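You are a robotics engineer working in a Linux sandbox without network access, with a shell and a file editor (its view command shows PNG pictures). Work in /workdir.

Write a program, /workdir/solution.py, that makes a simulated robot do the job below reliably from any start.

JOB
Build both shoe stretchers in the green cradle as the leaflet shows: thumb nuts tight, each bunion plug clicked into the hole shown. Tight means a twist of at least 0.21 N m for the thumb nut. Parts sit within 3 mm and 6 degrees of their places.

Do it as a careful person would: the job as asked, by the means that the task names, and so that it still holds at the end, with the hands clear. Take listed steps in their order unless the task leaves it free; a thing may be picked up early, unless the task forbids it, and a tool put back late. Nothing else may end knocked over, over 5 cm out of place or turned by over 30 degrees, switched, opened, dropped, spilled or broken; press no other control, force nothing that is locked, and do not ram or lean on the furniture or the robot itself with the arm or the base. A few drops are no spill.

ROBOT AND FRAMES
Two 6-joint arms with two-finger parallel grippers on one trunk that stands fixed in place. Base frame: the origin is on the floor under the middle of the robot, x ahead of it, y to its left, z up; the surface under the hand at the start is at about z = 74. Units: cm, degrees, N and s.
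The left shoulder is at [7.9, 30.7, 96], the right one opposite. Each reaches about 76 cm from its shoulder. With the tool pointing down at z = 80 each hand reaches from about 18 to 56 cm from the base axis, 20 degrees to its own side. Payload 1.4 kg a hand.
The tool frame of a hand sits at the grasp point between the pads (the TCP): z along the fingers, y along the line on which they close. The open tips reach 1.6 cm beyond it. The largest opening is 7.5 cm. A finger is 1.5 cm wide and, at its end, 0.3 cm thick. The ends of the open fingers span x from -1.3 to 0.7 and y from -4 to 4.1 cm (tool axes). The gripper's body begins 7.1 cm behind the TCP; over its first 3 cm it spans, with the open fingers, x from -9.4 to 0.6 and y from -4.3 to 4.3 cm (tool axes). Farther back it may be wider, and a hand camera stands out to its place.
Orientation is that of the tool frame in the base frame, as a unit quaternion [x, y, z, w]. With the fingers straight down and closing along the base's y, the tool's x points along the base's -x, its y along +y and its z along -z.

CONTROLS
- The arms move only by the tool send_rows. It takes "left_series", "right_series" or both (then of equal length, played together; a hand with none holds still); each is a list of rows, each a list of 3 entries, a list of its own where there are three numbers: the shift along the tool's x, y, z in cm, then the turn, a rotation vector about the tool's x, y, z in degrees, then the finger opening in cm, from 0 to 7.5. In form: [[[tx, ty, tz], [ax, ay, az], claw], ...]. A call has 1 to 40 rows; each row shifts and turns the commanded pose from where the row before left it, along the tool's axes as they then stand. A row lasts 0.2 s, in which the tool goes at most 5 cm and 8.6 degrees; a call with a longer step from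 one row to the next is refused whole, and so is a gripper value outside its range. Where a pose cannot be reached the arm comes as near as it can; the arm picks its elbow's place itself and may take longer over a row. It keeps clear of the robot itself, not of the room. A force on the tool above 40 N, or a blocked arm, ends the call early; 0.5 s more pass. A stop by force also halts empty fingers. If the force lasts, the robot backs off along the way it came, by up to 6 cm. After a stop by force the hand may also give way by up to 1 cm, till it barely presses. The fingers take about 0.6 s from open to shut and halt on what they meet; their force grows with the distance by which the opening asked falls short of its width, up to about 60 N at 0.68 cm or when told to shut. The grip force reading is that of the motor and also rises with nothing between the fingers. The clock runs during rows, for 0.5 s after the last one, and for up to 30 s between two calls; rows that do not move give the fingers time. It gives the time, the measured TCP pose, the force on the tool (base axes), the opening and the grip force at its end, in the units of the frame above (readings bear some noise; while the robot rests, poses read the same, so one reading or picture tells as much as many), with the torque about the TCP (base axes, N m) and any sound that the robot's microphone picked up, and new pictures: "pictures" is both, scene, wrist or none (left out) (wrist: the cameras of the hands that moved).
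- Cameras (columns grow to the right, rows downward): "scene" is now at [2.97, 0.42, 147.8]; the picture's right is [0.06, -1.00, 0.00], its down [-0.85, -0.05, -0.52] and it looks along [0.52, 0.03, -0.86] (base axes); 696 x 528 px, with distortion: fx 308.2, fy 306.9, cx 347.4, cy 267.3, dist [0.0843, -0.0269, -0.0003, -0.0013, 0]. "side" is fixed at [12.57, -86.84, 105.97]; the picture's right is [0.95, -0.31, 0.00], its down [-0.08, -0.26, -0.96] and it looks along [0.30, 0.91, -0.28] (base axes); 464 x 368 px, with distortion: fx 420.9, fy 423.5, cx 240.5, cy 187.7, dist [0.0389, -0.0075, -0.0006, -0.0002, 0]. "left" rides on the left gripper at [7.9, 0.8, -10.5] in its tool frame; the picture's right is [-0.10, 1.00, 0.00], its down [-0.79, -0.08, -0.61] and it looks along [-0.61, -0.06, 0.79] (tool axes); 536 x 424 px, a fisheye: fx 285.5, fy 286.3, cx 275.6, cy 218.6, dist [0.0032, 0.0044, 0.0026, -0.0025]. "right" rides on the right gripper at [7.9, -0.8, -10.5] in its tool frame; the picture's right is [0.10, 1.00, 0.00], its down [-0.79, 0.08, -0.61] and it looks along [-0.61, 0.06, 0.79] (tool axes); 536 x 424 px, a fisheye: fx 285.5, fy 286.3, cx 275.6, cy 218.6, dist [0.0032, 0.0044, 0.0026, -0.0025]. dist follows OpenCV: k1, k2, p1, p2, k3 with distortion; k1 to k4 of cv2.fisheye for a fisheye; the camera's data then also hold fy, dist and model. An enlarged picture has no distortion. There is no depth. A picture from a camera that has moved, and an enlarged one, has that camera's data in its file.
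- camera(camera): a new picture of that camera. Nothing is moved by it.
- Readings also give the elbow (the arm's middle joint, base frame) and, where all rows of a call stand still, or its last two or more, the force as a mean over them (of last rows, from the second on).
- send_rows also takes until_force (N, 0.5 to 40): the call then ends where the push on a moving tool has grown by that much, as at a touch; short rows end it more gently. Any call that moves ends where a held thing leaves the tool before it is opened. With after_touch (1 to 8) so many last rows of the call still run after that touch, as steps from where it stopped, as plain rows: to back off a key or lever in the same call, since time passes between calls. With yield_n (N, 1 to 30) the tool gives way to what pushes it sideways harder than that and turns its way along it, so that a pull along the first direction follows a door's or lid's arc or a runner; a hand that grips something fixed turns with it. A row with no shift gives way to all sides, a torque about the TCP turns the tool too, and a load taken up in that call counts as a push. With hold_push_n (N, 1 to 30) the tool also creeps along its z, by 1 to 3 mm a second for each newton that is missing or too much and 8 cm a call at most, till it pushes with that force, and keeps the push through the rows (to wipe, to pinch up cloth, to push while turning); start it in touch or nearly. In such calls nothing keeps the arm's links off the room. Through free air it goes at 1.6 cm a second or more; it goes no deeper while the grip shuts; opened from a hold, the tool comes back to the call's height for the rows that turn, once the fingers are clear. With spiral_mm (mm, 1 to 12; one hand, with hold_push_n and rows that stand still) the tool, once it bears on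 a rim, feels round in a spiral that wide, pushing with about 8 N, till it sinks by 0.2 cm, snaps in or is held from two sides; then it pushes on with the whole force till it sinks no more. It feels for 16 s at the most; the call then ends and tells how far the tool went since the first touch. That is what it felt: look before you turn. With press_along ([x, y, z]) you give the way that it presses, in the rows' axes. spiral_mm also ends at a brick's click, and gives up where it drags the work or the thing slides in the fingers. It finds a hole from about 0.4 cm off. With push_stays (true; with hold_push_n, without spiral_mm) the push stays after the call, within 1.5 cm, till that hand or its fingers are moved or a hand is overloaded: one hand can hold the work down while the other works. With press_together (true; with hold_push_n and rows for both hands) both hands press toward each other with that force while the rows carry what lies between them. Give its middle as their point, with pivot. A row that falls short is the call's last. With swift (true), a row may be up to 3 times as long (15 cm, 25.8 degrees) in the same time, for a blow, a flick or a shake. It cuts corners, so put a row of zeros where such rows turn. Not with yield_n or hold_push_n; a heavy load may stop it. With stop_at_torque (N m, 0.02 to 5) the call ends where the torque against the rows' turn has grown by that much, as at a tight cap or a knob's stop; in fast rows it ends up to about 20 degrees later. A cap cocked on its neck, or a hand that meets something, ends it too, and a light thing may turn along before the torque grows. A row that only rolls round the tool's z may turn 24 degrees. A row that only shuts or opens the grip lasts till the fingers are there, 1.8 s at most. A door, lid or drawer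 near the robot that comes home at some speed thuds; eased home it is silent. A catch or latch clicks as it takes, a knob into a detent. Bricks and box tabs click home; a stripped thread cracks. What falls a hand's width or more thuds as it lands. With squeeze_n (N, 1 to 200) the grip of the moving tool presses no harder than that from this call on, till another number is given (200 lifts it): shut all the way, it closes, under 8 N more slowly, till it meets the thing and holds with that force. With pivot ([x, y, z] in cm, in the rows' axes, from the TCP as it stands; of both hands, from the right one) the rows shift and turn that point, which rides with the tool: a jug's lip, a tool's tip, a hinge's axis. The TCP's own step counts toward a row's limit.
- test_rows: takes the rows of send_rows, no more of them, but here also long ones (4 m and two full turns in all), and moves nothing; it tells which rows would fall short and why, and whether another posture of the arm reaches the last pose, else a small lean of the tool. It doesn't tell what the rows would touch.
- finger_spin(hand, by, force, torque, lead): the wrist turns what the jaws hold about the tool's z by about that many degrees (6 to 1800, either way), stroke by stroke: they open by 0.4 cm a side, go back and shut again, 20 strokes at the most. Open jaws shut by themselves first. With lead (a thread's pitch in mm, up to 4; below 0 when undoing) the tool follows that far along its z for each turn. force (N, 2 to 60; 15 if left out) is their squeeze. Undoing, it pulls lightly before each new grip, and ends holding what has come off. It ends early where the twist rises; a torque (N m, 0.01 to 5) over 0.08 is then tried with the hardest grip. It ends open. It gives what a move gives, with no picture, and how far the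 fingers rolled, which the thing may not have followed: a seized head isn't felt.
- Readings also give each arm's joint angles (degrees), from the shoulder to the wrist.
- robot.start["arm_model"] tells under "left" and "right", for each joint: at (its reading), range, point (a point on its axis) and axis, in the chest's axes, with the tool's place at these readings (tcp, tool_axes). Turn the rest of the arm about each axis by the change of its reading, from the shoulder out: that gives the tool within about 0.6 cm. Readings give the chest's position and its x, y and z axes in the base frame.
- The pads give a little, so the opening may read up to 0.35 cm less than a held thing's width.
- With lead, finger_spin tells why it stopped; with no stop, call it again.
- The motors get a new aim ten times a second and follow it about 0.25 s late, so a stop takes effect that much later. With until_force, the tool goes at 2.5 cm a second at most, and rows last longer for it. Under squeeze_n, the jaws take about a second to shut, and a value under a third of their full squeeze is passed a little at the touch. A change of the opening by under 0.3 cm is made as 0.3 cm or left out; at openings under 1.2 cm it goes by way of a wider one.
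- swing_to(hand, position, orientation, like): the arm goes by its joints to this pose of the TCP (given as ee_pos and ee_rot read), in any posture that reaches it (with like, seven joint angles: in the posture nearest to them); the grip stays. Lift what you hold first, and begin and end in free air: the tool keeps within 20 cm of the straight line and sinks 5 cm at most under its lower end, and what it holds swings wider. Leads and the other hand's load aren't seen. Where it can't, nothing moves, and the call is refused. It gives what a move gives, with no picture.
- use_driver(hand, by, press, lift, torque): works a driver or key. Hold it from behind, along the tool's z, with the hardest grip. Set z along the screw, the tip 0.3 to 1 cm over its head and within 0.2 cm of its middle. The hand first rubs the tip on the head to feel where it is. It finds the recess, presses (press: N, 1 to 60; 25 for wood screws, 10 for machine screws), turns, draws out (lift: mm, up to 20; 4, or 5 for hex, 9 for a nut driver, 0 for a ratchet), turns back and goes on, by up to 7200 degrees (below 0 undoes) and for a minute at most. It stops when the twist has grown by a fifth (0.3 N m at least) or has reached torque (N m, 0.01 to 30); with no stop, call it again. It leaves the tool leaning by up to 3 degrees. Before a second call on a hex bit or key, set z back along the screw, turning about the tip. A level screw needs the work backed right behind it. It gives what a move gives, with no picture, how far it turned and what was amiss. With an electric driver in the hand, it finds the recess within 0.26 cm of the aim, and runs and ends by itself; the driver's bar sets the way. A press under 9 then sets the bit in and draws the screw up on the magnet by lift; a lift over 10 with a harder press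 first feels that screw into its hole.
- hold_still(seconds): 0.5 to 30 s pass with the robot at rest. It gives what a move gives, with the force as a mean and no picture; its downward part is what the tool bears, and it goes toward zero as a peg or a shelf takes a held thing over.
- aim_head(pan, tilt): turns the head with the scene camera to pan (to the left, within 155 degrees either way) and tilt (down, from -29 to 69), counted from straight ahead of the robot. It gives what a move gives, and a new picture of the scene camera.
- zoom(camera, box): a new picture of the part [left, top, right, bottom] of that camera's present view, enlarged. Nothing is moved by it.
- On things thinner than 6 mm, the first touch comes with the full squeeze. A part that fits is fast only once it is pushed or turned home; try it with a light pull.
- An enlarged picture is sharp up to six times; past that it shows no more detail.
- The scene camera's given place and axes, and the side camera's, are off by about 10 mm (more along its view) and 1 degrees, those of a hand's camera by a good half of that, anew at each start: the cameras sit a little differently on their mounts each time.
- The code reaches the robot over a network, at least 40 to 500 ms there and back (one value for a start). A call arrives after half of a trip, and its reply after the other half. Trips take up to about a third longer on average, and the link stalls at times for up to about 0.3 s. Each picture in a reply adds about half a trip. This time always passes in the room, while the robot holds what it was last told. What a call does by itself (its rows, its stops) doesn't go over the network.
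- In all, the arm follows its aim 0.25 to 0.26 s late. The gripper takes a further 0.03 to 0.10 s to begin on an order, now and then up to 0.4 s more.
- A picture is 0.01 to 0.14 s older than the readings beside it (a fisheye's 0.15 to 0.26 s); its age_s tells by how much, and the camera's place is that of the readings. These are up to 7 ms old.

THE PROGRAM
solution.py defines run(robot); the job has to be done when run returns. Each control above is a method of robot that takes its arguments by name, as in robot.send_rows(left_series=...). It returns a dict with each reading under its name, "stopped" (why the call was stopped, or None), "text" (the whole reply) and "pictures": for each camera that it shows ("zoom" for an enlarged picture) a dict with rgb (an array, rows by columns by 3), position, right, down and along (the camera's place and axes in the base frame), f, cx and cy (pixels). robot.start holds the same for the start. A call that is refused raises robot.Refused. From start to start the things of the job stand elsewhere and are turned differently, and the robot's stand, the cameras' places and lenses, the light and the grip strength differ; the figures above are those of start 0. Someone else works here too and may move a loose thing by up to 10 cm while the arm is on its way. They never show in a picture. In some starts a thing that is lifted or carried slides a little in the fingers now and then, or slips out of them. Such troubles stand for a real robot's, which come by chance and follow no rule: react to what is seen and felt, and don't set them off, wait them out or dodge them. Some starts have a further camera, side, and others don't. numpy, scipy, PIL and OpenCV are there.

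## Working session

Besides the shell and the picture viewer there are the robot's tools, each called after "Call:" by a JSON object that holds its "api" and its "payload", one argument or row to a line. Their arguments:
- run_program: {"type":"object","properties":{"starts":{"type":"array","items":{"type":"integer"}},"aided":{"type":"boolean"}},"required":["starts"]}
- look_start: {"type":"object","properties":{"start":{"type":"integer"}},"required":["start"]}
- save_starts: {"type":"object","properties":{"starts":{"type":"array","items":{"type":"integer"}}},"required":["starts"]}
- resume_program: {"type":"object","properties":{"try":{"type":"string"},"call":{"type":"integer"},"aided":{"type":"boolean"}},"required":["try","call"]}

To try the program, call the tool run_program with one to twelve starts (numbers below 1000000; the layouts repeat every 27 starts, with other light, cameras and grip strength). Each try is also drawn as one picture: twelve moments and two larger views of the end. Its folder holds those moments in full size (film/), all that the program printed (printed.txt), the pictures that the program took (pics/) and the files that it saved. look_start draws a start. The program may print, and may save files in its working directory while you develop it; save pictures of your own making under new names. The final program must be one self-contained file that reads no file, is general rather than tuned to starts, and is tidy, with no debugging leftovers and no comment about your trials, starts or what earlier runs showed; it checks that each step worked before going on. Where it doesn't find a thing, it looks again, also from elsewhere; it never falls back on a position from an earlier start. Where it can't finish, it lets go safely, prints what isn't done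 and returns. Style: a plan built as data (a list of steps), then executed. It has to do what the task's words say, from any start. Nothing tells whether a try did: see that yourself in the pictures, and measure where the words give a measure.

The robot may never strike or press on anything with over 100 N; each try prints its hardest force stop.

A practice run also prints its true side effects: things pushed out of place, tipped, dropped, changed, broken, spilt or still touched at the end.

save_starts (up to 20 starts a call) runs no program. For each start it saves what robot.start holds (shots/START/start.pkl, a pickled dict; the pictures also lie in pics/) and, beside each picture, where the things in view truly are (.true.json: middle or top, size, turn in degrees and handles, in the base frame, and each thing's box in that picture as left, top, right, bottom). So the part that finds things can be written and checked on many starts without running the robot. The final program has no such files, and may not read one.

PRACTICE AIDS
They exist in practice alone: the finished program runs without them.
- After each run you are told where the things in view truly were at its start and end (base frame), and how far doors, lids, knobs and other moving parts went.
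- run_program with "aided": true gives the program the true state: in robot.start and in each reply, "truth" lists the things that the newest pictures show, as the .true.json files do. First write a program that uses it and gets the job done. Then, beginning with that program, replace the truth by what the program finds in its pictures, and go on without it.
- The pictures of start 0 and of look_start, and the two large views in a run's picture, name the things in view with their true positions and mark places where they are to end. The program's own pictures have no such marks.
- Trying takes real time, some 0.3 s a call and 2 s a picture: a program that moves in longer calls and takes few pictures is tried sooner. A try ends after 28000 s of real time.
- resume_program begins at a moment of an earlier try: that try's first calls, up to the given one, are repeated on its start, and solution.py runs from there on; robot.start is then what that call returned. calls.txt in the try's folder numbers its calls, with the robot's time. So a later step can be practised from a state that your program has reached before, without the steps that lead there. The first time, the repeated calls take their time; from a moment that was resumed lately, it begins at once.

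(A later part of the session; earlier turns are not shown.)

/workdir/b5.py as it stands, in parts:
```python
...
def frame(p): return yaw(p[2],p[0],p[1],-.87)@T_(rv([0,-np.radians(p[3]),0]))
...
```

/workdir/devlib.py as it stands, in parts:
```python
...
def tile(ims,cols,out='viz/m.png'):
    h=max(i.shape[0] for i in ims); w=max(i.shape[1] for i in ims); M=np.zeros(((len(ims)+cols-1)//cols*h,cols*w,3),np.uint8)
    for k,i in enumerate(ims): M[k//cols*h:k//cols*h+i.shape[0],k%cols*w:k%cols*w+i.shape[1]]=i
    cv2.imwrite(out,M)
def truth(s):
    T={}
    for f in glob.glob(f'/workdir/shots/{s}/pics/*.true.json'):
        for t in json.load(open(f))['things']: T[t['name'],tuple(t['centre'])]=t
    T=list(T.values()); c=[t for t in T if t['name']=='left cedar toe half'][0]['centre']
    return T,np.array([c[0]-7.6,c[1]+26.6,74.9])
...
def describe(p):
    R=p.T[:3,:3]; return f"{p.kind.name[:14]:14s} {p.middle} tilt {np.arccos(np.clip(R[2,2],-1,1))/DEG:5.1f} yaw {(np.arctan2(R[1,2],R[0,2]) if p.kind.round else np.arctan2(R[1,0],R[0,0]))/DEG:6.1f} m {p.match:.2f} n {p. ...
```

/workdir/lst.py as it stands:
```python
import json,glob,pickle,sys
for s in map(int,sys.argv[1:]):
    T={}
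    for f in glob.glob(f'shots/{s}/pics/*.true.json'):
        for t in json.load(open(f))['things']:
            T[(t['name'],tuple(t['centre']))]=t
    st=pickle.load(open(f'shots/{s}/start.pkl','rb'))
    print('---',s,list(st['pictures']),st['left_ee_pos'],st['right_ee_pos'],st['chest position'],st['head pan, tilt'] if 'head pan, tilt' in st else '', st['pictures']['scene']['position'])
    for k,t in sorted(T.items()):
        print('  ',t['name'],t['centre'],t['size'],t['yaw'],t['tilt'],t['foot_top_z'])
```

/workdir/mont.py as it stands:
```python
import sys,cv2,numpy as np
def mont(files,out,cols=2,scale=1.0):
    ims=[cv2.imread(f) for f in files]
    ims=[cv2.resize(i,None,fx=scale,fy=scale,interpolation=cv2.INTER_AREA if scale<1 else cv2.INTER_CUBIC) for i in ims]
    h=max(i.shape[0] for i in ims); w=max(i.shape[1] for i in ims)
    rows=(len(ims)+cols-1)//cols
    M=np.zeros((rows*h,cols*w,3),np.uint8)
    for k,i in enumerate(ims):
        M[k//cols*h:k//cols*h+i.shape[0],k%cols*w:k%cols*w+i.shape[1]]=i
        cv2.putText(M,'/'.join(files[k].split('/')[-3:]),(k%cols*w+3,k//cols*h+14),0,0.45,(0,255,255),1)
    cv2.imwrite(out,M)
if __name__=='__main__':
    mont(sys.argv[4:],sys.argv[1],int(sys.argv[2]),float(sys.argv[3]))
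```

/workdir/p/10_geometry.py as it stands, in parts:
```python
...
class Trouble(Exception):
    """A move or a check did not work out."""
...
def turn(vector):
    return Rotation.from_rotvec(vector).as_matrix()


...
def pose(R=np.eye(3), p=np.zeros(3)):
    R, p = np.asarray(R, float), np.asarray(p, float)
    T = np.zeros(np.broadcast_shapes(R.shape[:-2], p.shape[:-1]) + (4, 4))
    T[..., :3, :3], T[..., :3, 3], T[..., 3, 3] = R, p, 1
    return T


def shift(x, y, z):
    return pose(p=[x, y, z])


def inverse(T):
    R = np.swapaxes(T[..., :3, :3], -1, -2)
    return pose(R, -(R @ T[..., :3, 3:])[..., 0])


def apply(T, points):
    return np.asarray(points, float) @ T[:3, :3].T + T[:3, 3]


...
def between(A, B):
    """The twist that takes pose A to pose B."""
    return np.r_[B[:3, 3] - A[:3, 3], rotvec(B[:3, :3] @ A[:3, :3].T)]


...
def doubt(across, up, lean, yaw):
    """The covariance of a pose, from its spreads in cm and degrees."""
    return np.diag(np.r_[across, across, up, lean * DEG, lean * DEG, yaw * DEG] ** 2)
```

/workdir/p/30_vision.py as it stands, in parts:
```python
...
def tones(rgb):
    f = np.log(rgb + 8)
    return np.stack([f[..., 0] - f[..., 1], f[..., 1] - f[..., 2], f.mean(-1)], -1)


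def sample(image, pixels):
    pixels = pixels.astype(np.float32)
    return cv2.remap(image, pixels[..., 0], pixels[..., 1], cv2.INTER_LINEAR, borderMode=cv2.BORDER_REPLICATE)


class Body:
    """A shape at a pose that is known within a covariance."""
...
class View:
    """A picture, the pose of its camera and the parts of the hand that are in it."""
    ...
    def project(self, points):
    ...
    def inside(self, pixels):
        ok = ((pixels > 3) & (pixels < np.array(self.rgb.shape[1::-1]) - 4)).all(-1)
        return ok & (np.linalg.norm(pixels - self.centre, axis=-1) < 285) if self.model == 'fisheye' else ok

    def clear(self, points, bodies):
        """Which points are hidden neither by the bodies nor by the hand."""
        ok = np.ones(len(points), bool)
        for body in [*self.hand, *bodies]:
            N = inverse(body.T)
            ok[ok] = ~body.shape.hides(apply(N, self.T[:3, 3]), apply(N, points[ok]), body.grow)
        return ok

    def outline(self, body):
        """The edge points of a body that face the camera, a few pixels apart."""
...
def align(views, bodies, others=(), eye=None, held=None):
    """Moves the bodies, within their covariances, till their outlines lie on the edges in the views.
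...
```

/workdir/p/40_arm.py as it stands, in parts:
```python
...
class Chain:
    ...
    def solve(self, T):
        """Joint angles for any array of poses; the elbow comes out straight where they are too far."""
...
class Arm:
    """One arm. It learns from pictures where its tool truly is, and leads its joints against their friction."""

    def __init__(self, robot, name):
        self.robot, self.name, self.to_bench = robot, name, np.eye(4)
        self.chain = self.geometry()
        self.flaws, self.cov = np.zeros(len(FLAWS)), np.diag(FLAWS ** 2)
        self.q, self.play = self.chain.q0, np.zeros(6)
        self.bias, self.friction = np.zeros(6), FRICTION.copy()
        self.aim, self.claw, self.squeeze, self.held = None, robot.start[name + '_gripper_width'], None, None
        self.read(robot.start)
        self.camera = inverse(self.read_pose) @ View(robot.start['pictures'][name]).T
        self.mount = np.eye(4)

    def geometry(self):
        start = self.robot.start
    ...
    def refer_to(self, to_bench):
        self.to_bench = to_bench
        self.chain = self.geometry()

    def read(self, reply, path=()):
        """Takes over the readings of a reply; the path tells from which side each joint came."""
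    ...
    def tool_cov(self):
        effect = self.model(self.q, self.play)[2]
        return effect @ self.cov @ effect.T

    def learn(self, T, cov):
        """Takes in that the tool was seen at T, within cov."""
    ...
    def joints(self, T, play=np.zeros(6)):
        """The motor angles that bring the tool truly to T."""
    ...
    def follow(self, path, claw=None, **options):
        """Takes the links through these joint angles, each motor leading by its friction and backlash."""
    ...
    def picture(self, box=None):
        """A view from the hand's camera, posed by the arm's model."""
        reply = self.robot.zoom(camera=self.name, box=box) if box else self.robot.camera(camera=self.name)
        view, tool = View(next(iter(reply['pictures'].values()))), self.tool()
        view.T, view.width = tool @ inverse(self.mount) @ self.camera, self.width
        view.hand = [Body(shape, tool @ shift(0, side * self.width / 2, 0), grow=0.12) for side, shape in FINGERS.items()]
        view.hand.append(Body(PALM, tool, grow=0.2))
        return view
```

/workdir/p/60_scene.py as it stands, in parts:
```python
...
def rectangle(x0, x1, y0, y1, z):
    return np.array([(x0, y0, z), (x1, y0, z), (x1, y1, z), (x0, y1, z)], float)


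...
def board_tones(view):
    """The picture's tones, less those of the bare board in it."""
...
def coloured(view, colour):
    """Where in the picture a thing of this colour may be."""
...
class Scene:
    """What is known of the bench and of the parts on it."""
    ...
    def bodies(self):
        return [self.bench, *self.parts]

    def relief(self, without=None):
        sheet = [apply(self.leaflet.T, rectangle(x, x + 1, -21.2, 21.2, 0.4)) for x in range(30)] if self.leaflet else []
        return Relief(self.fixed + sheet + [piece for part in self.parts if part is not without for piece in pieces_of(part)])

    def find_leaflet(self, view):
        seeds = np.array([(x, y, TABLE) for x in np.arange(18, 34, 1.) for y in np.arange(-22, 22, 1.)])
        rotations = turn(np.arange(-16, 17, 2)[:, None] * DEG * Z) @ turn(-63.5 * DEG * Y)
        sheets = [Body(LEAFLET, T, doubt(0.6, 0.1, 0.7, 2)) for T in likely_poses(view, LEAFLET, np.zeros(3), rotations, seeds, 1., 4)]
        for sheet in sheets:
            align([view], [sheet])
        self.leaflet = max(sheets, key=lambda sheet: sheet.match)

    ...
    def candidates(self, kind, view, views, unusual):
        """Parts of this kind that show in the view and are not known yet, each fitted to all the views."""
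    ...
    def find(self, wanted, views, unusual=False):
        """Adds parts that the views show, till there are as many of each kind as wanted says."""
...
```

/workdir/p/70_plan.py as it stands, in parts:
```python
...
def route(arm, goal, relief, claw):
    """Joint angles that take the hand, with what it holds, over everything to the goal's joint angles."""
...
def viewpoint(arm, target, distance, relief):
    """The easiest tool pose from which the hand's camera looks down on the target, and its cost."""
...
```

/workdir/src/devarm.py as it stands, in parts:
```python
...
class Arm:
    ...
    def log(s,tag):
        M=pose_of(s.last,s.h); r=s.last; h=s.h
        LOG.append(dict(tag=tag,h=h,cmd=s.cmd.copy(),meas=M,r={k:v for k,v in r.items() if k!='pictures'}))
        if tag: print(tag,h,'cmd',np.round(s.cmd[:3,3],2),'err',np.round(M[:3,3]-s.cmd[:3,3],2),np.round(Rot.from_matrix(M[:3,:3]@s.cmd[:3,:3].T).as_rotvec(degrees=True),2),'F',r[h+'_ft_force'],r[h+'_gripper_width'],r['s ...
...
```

```bash
cd /workdir; cat > p/80_job.py <<'EOF'


# ---------------------------------------------------------------------------------- looking

class Workshop:
    """The robot at the bench: it finds the parts, and moves its hands among them."""

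    def __init__(self, robot):
        self.robot, self.arms = robot, [Arm(robot, 'left'), Arm(robot, 'right')]
        self.scene, self.head, self.parked = None, None, set()

    def park(self, arm):
        """Takes a hand out of the way, beside the bench."""
        if arm not in self.parked:
            goal = arm.chain.solve(arm.to_bench @ pose(np.diag([-1., 1, -1]), (24, 54 * arm.side, 98)))
            if self.scene:
                arm.follow(route(arm, goal, self.scene.relief(arm.held), arm.claw))
            else:
                arm.follow(np.linspace(arm.q, goal, 12)[1:])
            self.parked.add(arm)

    def travel(self, arm, T, claw=None):
        """Brings a hand to a pose, over everything in between."""
        self.park(next(other for other in self.arms if other is not arm))
        self.parked.discard(arm)
        claw = arm.claw if claw is None else claw
        arm.follow(route(arm, arm.joints(T), self.scene.relief(arm.held), arm.width if arm.held else claw), claw)

    def find_bench(self):
        """Finds the green cradle with the head's camera, which sets the bench frame."""
        grid = np.stack(np.meshgrid(np.arange(15, 95, 0.5), np.arange(-60, 60, 0.5), TABLE_TOP - TABLE + DECK), -1)[:, :, 0]
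        for pan in (5, 30, -20):
            picture = self.robot.aim_head(pan=pan, tilt=56)['pictures']['scene']
            view = View(picture)
            pixels = view.project(grid)
            red, yellow, _ = np.moveaxis(sample(tones(view.rgb), pixels), 2, 0)
            green = cv2.morphologyEx(((red < -0.2) & (yellow > -0.1) & view.inside(pixels)).astype(np.uint8), cv2.MORPH_OPEN, np.ones((5, 5)))
            _, labels = cv2.connectedComponents(green)
            spots = grid[labels == 1 + np.argmax(np.bincount(labels.ravel(), minlength=2)[1:])]
            if not 550 < len(spots) / 4 < 950:
                continue
            middle, _, angle = cv2.minAreaRect(spots[:, :2].astype(np.float32))
            to_bench = inverse(pose(turn(((angle + 45) % 90 - 45) * DEG * Z), (*middle, TABLE_TOP - TABLE)))
            view, bench = View(picture, to_bench), Body(BENCH, np.eye(4))
            align([view], [bench], eye=Body(None, view.T, doubt(1.2, 1.2, 1, 1.5)))
            if bench.match > 0.3:
                self.scene, self.head = Scene(to_bench), view
                self.scene.find_leaflet(view)
                for arm in self.arms:
                    arm.refer_to(to_bench)
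                return
        raise Trouble('the green cradle is not in sight')

    def head_views(self):
        """Enlarged pictures of both halves of the bench."""
        for arm in self.arms:
            self.park(arm)
        (x0, x1, y0, y1), views = WORK_AREA, []
        for area in ((x0, x1, -3, y1), (x0, x1, y0, 3)):
            box = self.head.box(rectangle(*area, 0))
            views.append(View(self.robot.zoom(camera='scene', box=box)['pictures']['zoom']))
            views[-1].T = self.head.T
        align([self.head, *views], [self.scene.bench], self.scene.parts, Body(None, self.head.T, doubt(0.4, 0.4, 0.4, 0.4)))
        return views

    def look(self, arm, view=None):
        """Corrects the poses of the tool, of what it holds and of all other parts in a picture from the hand."""
        view = view or arm.picture()
        eye, held = Body(None, arm.tool(), arm.tool_cov()), arm.held
        if held:
            held.T = eye.T @ held.in_hand
        shown = [part for part in self.scene.parts if view.inside(view.project(apply(part.T, part.kind.hull))).any()]
        for part in self.scene.parts:
            part.match, part.shown = 0., 0
        for part in shown:
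            part.cov = part.cov + RESTING
        align([view], [self.scene.bench, *shown], [self.scene.leaflet], eye, held)
        arm.learn(eye.T, eye.cov)
        if held:
            held.in_hand = inverse(eye.T) @ held.T
        return view

    def view_from_above(self, arm, target, distance, claw=None):
        T, cost = viewpoint(arm, np.array(target, float), distance, self.scene.relief())
        if np.isfinite(cost):
            self.travel(arm, T, claw)
            return arm.picture()

    def survey(self, wanted):
        """Finds the bench and the parts, and lets each arm learn where its hand truly is."""
        for arm in self.arms:
            self.park(arm)
        self.find_bench()
        views = self.head_views()
        self.scene.find(wanted, views)
        for arm in self.arms:
            for k, (x, y, distance, claw) in enumerate(((-3, 16, 34, 7.5), (6, 32, 30, 2.), (-8, 36, 28, 4.))):
                view = self.view_from_above(arm, (x, y * arm.side, 0), distance, claw)
                if view:
                    arm.find_mount(view)
                    views.append(self.look(arm, view))
        return views
EOF
python - <<'EOF'
import re
s=open('/workdir/p/40_arm.py').read()
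s=s.replace("""        self.robot, self.name, self.to_bench = robot, name, np.eye(4)
""","""        self.robot, self.name, self.side, self.to_bench = robot, name, 1 if name == 'left' else -1, np.eye(4)
""")
s=s.replace("""        self.mount = np.eye(4)

""","""        self.mount, self.mount_cov = np.eye(4), doubt(0.45, 0.45, 0.5, 0.5)

""")
s=s.replace("""        view, tool = View(next(iter(reply['pictures'].values()))), self.tool()
        view.T, view.width = tool @ inverse(self.mount) @ self.camera, self.width
        view.hand = [Body(shape, tool @ shift(0, side * self.width / 2, 0), grow=0.12) for side, shape in FINGERS.items()]
        view.hand.append(Body(PALM, tool, grow=0.2))
        return view
""","""        return self.pose_view(View(next(iter(reply['pictures'].values()))))

    def fingers(self, tool):
        return [Body(shape, tool @ shift(0, side * self.width / 2, 0)) for side, shape in FINGERS.items()]

    def pose_view(self, view):
        tool = self.tool()
        view.T, view.hand = tool @ inverse(self.mount) @ self.camera, [*self.fingers(tool), Body(PALM, tool)]
        for body in view.hand:
            body.grow = 0.12
        return view

    def find_mount(self, view):
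        \"\"\"Works out how the camera sits on the hand from where the fingers are in a view just taken.\"\"\"
        view.T, view.hand = inverse(self.mount) @ self.camera, []
        eye = Body(None, view.T, self.mount_cov)
        align([view], self.fingers(np.eye(4)), eye=eye)
        self.mount, self.mount_cov = self.camera @ inverse(eye.T), eye.cov + doubt(0.03, 0.03, 0.05, 0.05)
        self.pose_view(view)
""")
open('/workdir/p/40_arm.py','w').write(s)
s=open('/workdir/p/30_vision.py').read()
s=s.replace("""    def clear(self, points, bodies):""","""    def box(self, points):
        \"\"\"The least part of the picture that holds these points and has the picture's proportions.\"\"\"
        pixels, size = self.project(points), np.array(self.rgb.shape[1::-1], float)
        low, high = np.clip(pixels.min(0), 0, size), np.clip(pixels.max(0), 0, size)
        half = size * np.clip(((high - low) / size).max(), 0.2, 0.7) / 2
        middle = np.clip((low + high) / 2, half, size - half)
        return [int(v) for v in np.r_[middle - half, middle + half]]

    def clear(self, points, bodies):""")
open('/workdir/p/30_vision.py','w').write(s)
EOF
cat > hook.py <<'EOF'


# ======================= development hook
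import pickle, time, os, traceback
np.set_printoptions(precision=2, suppress=True, linewidth=200)
LOG = []
DEVF = open('dev.txt', 'w')
def say(*a):
    print(f'[{len(LOG)}]', *a, file=DEVF, flush=True)
class Rec:
    def __init__(self, robot):
        self._r, self.start, self.Refused = robot, robot.start, robot.Refused
    def __getattr__(self, name):
        f = getattr(self._r, name)
        def call(**k):
            try:
                r = f(**k)
            except self.Refused as e:
                LOG.append((name, k, ('refused', str(e)))); say('REFUSED', name, e); raise
            LOG.append((name, k, r))
            if r.get('stopped'): say('stopped', name, r['stopped'])
            return r
        return call
def slim(r):
    if not isinstance(r, dict): return r
    r = dict(r)
    r['pictures'] = {n: {**p, 'rgb': cv2.imencode('.png', np.asarray(p['rgb']))[1]} for n, p in (r.get('pictures') or {}).items()}
    return r
def dump(robot):
    pickle.dump((slim(robot.start), [(n, k, slim(r)) for n, k, r in LOG]), open('log.pkl', 'wb'))
def overlay(view, bodies, sc=1, label=''):
    im = cv2.resize(np.clip(view.rgb, 0, 255).astype(np.uint8)[..., ::-1], None, fx=sc, fy=sc, interpolation=cv2.INTER_CUBIC)
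    for b in [*bodies, *view.hand[:2]]:
        l = view.outline(b); ok = view.clear(l.points, bodies) if b in bodies else np.ones(len(l.points), bool)
        for p, m in zip(np.round((l.pixels[ok] + .5) * sc - .5).astype(int), l.materials[ok]): im[p[1], p[0]] = (0, 0, 255) if m != 'crease' else (255, 255, 0)
    cv2.putText(im, label, (3, 14), 0, .45, (0, 255, 255), 1); return im
def describe(p):
    R = p.T[:3, :3]; return f"{p.kind.name[:14]:14s} {p.middle} tilt {np.arccos(np.clip(R[2,2],-1,1))/DEG:5.1f} yaw {(np.arctan2(R[1,2],R[0,2]) if p.kind.round else np.arctan2(R[1,0],R[0,0]))/DEG:6.1f} m {p.match:.2f} n {p.shown}"
def tw(t): return np.r_[t[:3], t[3:] / DEG]
_look = Workshop.look
def look(self, arm, view=None):
    before = arm.tool(); t = time.time()
    view = _look(self, arm, view)
    say('look', arm.name, 'tool', arm.tool()[:3, 3], 'corr', tw(between(before, arm.tool())), f'bench {self.scene.bench.match:.2f}/{self.scene.bench.shown} {time.time()-t:.1f}s', describe(arm.held) if arm.held else '')
    os.makedirs('v', exist_ok=True)
    cv2.imwrite(f'v/{len(LOG):04d}.png', overlay(view, self.scene.bodies(), 1.5, str(len(LOG))))
    return view
Workshop.look = look
EOF
cat > e1.py <<'EOF'
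WANTED = {SPINDLE: 2, **{k: 1 for k in TOES.values()}, **{k: 1 for k in HEELS.values()}, NUT: 2, SMALL_PLUG: 4, LARGE_PLUG: 3}
def run(robot):
    robot = Rec(robot)
    try:
        w = Workshop(robot); t = time.time()
        views = w.survey(WANTED)
        say('survey', time.time() - t)
        for p in w.scene.parts: say(describe(p))
        for a in w.arms: say(a.name, 'mount', tw(between(np.eye(4), a.mount)), 'bias', a.bias / DEG, 'fr', a.friction / DEG)
        for k in (0, 1): cv2.imwrite(f'v/h{k}.png', overlay(views[k], w.scene.bodies() + [w.scene.leaflet], 1.5))
        for a in w.arms: w.park(a)
        robot.zoom(camera='scene', box=w.head.box(apply(w.scene.leaflet.T, rectangle(0, 10, -21, 21, 0))))
    except Exception:
        say(traceback.format_exc()); print(traceback.format_exc()[-600:])
    dump(robot)
EOF
cat p/[0-9]*.py hook.py e1.py > solution.py; python -c "
import time; t=time.time(); import solution; print(time.time()-t)"
```

```text
0.8917579650878906
```

Call:
{"api": "run_program", "payload": {
  "starts": [0]
}}

```text
start 0: the program ran to its end; ended at 59 s after 22 calls; force stops 0; side effects: none; picture: runs/009_start0/film.png
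truly, at the start (base frame, cm): stretcher spindle middle [50.0, 23.0, 78.1], turned 0.0 degrees; left beech toe half middle [58.1, 38.9, 76.7], turned 0.0 degrees; right beech toe half middle [58.1, 31.2, 76.7], turned 0.0 degrees; beech heel block middle [37.1, 31.6, 76.3], turned 113.0 degrees; stretcher spindle middle [50.0, -14.0, 78.1], turned 0.0 degrees; left cedar toe half middle [58.1, -22.1, 76.7], turned 0.0 degrees; right cedar toe half middle [58.1, -29.8, 76.7], turned 0.0 degrees; cedar heel block middle [44.9, -28.2, 76.3], turned 180.0 degrees; thumb nut middle [57.6, 47.8, 75.8], turned -92.0 degrees; thumb nut middle [31.5, -32.1, 75.0], turned -165.0 degrees; small bunion plug middle [70.6, 27.5, 75.1], turned -8.0 degrees; small bunion plug middle [37.9, 46.9, 75.7], turned -17.0 degrees; small bunion plug middle [46.7, -40.8, 74.8], turned -131.0 degrees; small bunion plug middle [35.6, -41.0, 74.8], turned -109.0 degrees; large bunion plug middle [41.3, 41.4, 76.0], turned -60.0 degrees; large bunion plug middle [37.2, -34.3, 76.0], turned 93.0 degrees
truly, at the end (base frame, cm): stretcher spindle middle [50.0, 23.0, 78.1], turned 0.0 degrees; left beech toe half middle [58.1, 38.9, 76.7], turned 0.0 degrees; right beech toe half middle [58.1, 31.2, 76.7], turned 0.0 degrees; beech heel block middle [37.1, 31.6, 76.3], turned 113.0 degrees; stretcher spindle middle [50.0, -14.0, 78.1], turned 0.0 degrees; left cedar toe half middle [58.1, -22.1, 76.7], turned 0.0 degrees; right cedar toe half middle [58.1, -29.8, 76.7], turned 0.0 degrees; cedar heel block middle [44.9, -28.2, 76.3], turned 180.0 degrees; thumb nut middle [57.6, 47.8, 75.8], turned -92.0 degrees; thumb nut middle [31.5, -32.1, 75.0], turned -165.0 degrees; small bunion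 plug middle [70.6, 27.5, 75.1], turned -8.0 degrees; small bunion plug middle [37.9, 46.9, 75.7], turned -17.0 degrees; small bunion plug middle [46.7, -40.8, 74.8], turned -131.0 degrees; small bunion plug middle [35.6, -41.0, 74.8], turned -109.0 degrees; large bunion plug middle [41.3, 41.4, 76.0], turned -60.0 degrees; large bunion plug middle [37.2, -34.3, 76.0], turned 93.0 degrees
```

```bash
cd /workdir/runs/009_start0; ls . v; cat dev.txt; python ../../lst.py 2>/dev/null; cd ../..; python - <<'EOF'
exec(open('devlib.py').read())
T,o=truth(0)
for t in T: print(t['name'],np.array(t['centre'])-o,t['yaw'],t['tilt'])
EOF
```

```text
.:
calls.txt
dev.txt
film
film.png
log.pkl
pics
printed.txt
solution.py
v

v:
0009.png
0011.png
0013.png
0016.png
0018.png
0020.png
h0.png
h1.png
[9] look left tool [-5.05 14.65 20.55] corr [ 0.13  1.86 -0.96  2.5   3.64 -0.1 ] bench 0.71/1005 0.2s 
[11] look left tool [-1.17 30.14 15.86] corr [ 0.93 -0.21  0.68  0.11  0.46  0.49] bench 0.77/723 0.2s 
[13] look left tool [-7.22 34.97 14.99] corr [ 0.33 -0.19 -0.16 -0.71 -0.39  0.37] bench 0.65/542 0.1s 
[16] look right tool [-12.17 -20.82  18.57] corr [ 0.25  1.07 -0.81 -2.16  1.23  1.69] bench 0.71/1300 0.2s 
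[18] look right tool [  4.9  -28.69  17.23] corr [ 0.08 -0.06  0.14 -0.37  0.36 -0.64] bench 0.78/646 0.1s 
[20] look right tool [ -7.4  -34.94  15.22] corr [ 0.08  0.35 -0.17  0.09 -0.19  0.14] bench 0.68/688 0.1s 
[20] survey 43.61512494087219
[20] small bunion p [20.2  22.92  0.11] tilt 134.9 yaw -160.7 m 0.00 n 0
[20] small bunion p [-12.5   42.55   0.85] tilt 152.0 yaw   58.9 m 0.00 n 0
[20] thumb nut      [ 7.39 43.33  0.43] tilt   4.0 yaw   72.3 m 0.00 n 0
[20] thumb nut      [ 6.24 42.53  2.5 ] tilt  55.6 yaw   58.3 m 0.00 n 0
[20] spindle        [-0.5  18.44  3.17] tilt   0.0 yaw    0.1 m 0.00 n 0
[20] large bunion p [-9.17 36.81  1.24] tilt 153.2 yaw   48.9 m 0.00 n 0
[20] right beech to [ 7.71 26.58  1.7 ] tilt   0.3 yaw   -0.0 m 0.00 n 0
[20] left beech toe [ 7.66 34.29  1.79] tilt   0.0 yaw   -0.1 m 0.00 n 0
[20] beech heel blo [-13.35  27.01   1.4 ] tilt   0.0 yaw  112.5 m 0.00 n 0
[20] right cedar to [  7.63 -34.31   1.8 ] tilt   0.1 yaw    0.2 m 0.81 n 177
[20] small bunion p [-14.96 -45.26   0.25] tilt 153.2 yaw -135.2 m 0.65 n 30
[20] small bunion p [ -4.04 -45.37   0.05] tilt 137.6 yaw  -41.2 m 0.59 n 35
[20] large bunion p [ -9.97 -26.36   1.12] tilt  41.8 yaw   76.8 m 0.78 n 26
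[20] spindle        [ -0.51 -18.47   3.18] tilt   0.1 yaw    0.0 m 0.53 n 226
[20] large bunion p [-13.15 -38.87   1.24] tilt 153.2 yaw  134.9 m 0.56 n 47
[20] left mount [ 0.4   0.11 -0.63  0.38 -0.09 -0.15] bias [-0.06 -0.03 -0.16 -0.03  0.11  0.07] fr [0.39 0.64 0.48 0.31 0.61 0.38]
[20] right mount [ 0.33  0.37 -1.13  0.34 -1.08 -0.12] bias [ 0.07  0.14 -0.1  -0.03 -0.    0.  ] fr [0.29 0.73 0.45 0.27 0.31 0.54]
stretcher spindle [-0.5 18.5  3.2] 0.0 0
left beech toe half [ 7.6 34.4  1.8] 0.0 0
right beech toe half [ 7.6 26.7  1.8] 0.0 0
beech heel block [-13.4  27.1   1.4] 113.0 0
stretcher spindle [ -0.5 -18.5   3.2] 0.0 0
left cedar toe half [  7.6 -26.6   1.8] 0.0 0
right cedar toe half [  7.6 -34.3   1.8] 0.0 0
cedar heel block [ -5.6 -32.7   1.4] 180.0 0
thumb nut [ 7.1 43.3  0.9] -92.0 0
thumb nut [-19.  -36.6   0.1] -165.0 12
small bunion plug [20.1 23.   0.2] -8.0 154
small bunion plug [-12.6  42.4   0.8] -17.0 90
small bunion plug [ -3.8 -45.3  -0.1] -131.0 90
small bunion plug [-14.9 -45.5  -0.1] -109.0 90
large bunion plug [-9.2 36.9  1.1] -60.0 0
large bunion plug [-13.3 -38.8   1.1] 93.0 0
```

```bash
cd /workdir; python mont.py viz/m.png 1 1 runs/009_start0/v/h0.png runs/009_start0/v/h1.png; python mont.py viz/m2.png 2 1 runs/009_start0/v/0011.png runs/009_start0/v/0013.png runs/009_start0/v/0016.png runs/009_start0/v/0020.png
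```

```text
(no output)
```

View /workdir/viz/m.png

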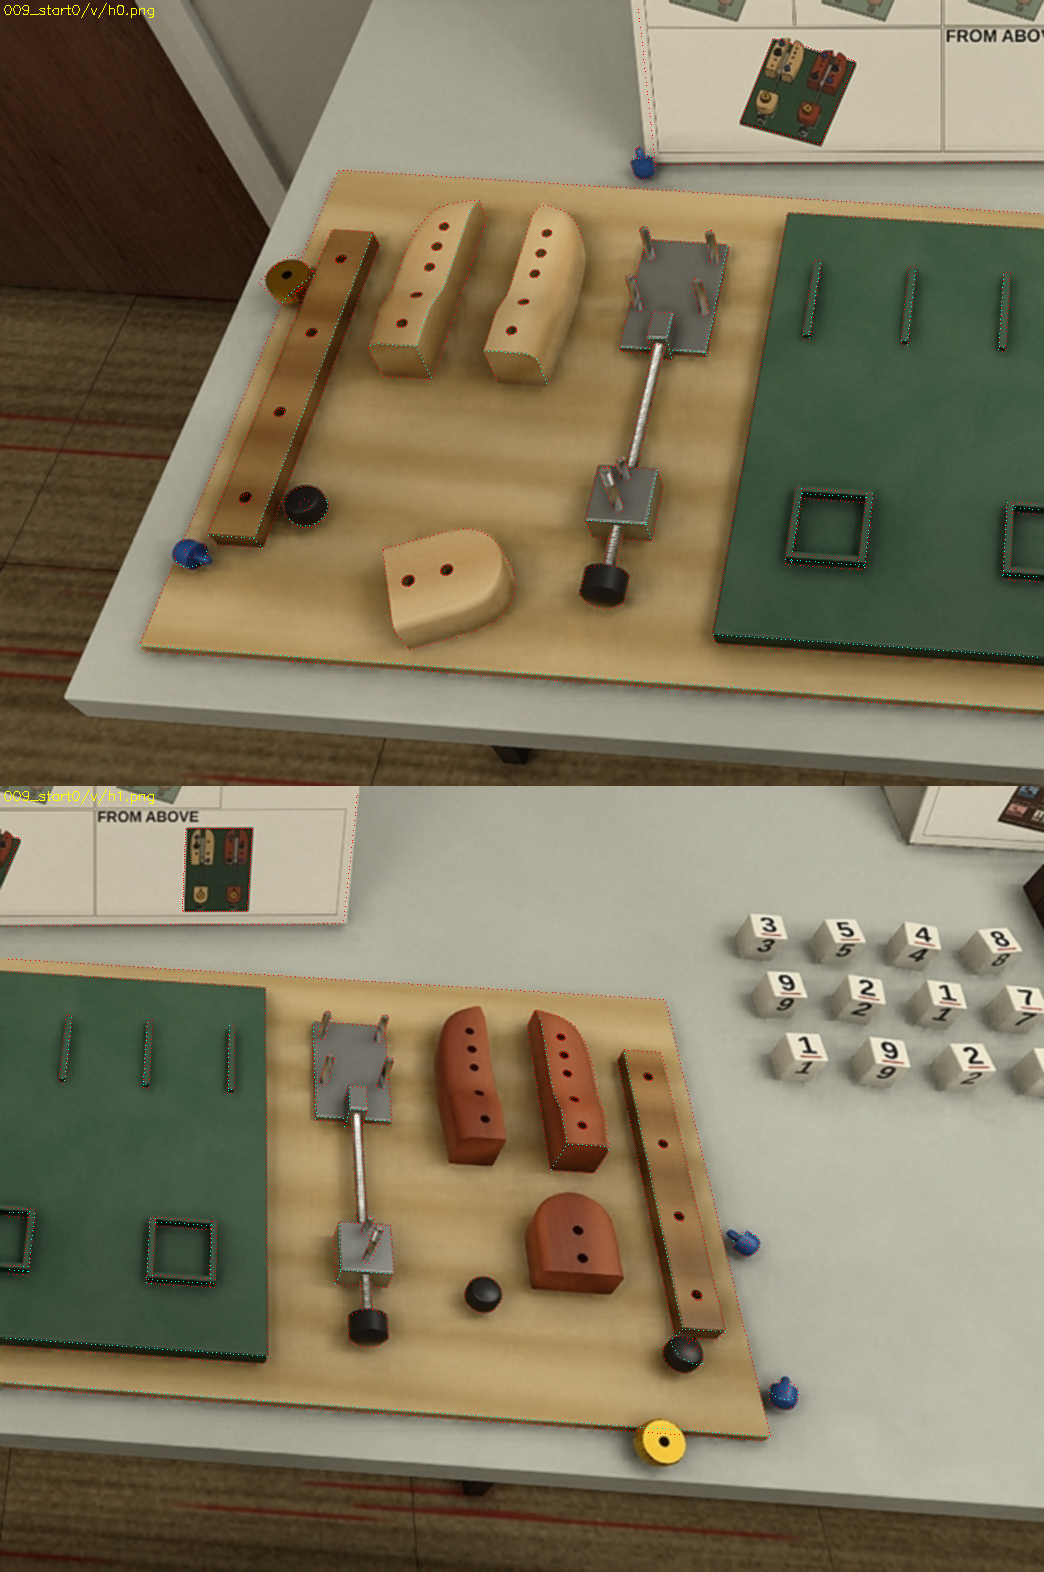

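View /workdir/viz/m2.png

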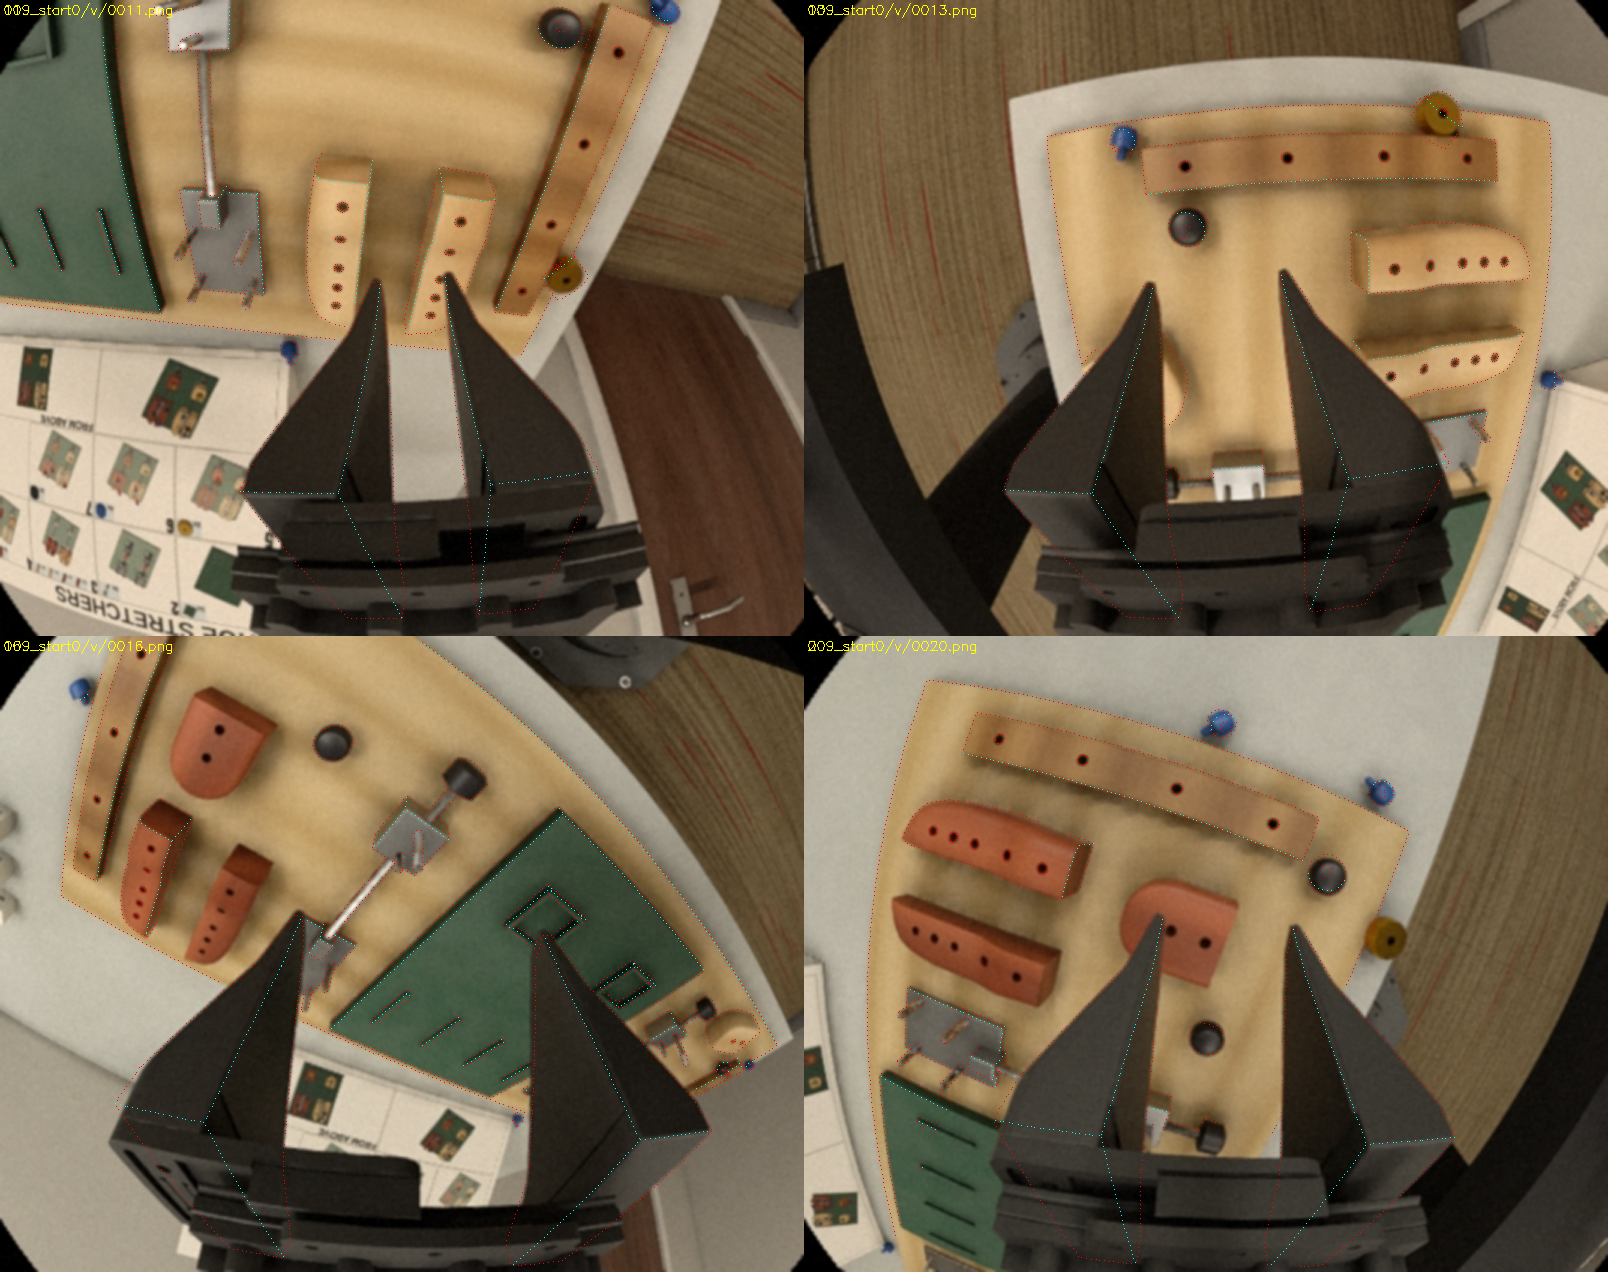

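```bash
cd /workdir; cat >> devlib.py <<'EOF'
def fat(r):
    if not isinstance(r,dict): return r
    r=dict(r); r['pictures']={n:{**p,'rgb':cv2.imdecode(p['rgb'],1)} for n,p in r['pictures'].items()}; return r
class EndOfLog(BaseException): pass
class Replay:
    class Refused(Exception): pass
    def __init__(s,run,upto=10**9):
        st,s.log=pickle.load(open(glob.glob(f'/workdir/runs/{run:03d}_*/log.pkl')[0],'rb')); s.start=fat(st); s.i=0; s.upto=upto
    def __getattr__(s,name):
        def call(**k):
            if s.i>=min(len(s.log),s.upto): raise EndOfLog()
            n,kk,r=s.log[s.i]
            if n!=name: raise EndOfLog(f'{s.i}: {n} logged, {name} asked')
            s.i+=1
            if isinstance(r,tuple): raise s.Refused(r[1])
            return fat(r)
        return call
WANTED = {SPINDLE: 2, **{k: 1 for k in TOES.values()}, **{k: 1 for k in HEELS.values()}, NUT: 2, SMALL_PLUG: 4, LARGE_PLUG: 3}
EOF
cat > t1.py <<'EOF'
exec(open('devlib.py').read())
r=Replay(9); w=Workshop(r); t=time.time()
for a in w.arms: w.park(a)
w.find_bench(); print(time.time()-t)
views=w.head_views(); print(time.time()-t)
v=views[1]
F=board_tones(v)
ims=[(coloured(v,c)*255).astype(np.uint8)[...,None].repeat(3,2) for c in ('cedar','brass','black','beech')]
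tile(ims,2)
for k in (TOES['cedar',1],HEELS['cedar']):
    t=time.time()
    for p in w.scene.candidates(k,v,views,False): print(describe(p))
    print(time.time()-t)
print(r.log[0][2]['text'])
print(r.log[0][2].keys())
EOF
python t1.py
```

```text
0.6584303379058838
0.8712553977966309
left cedar toe [  3.77 -34.6    1.69] tilt   8.4 yaw -170.1 m 0.44 n 174
0.5562131404876709
0.3938632011413574
clock: 0.9
left_ee_pos: [29.58, 40.81, 96.33]
left_ee_rot: [0.0, 1.0, 0.004, -0.003]
left_ft_force: [-0.6, -0.2, -0.1]
left_wrist_torque: [-0.01, -0.02, -0.02]
left_gripper_width: 7.5
left_finger_force: 0.0
left_joint angles: [-20.8, 6.4, 0.0, 101.7, 72.1, 90.6, -20.8]
left_elbow: [10.61, 31.68, 122.19]
right_ee_pos: [35.82, -26.34, 96.77]
right_ee_rot: [-0.001, 1.0, 0.003, 0.003]
right_ft_force: [0.1, -0.1, -0.3]
right_wrist_torque: [0.02, 0.02, 0.04]
right_gripper_width: 7.5
right_finger_force: 0.1
right_joint angles: [6.0, 15.5, 0.0, 89.7, 74.5, 89.7, 5.9]
right_elbow: [15.0, -29.12, 121.41]
chest position: [0.01, -0.02, 95.99]
chest axes: [[1.0, 0.0, 0.0], [0.0, 1.0, 0.0], [0.0, 0.0, 1.0]]
head pan, tilt: [3.2, 58.8]
dict_keys(['stopped', 'text', 'clock', 'left_ee_pos', 'left_ee_rot', 'left_ft_force', 'left_wrist_torque', 'left_gripper_width', 'left_finger_force', 'left_joint angles', 'left_elbow', 'right_ee_pos', 'right_ee_rot', 'right_ft_force', 'right_wrist_torque', 'right_gripper_width', 'right_finger_force', 'right_joint angles', 'right_elbow', 'chest position', 'chest axes', 'head pan, tilt', 'pictures'])
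```

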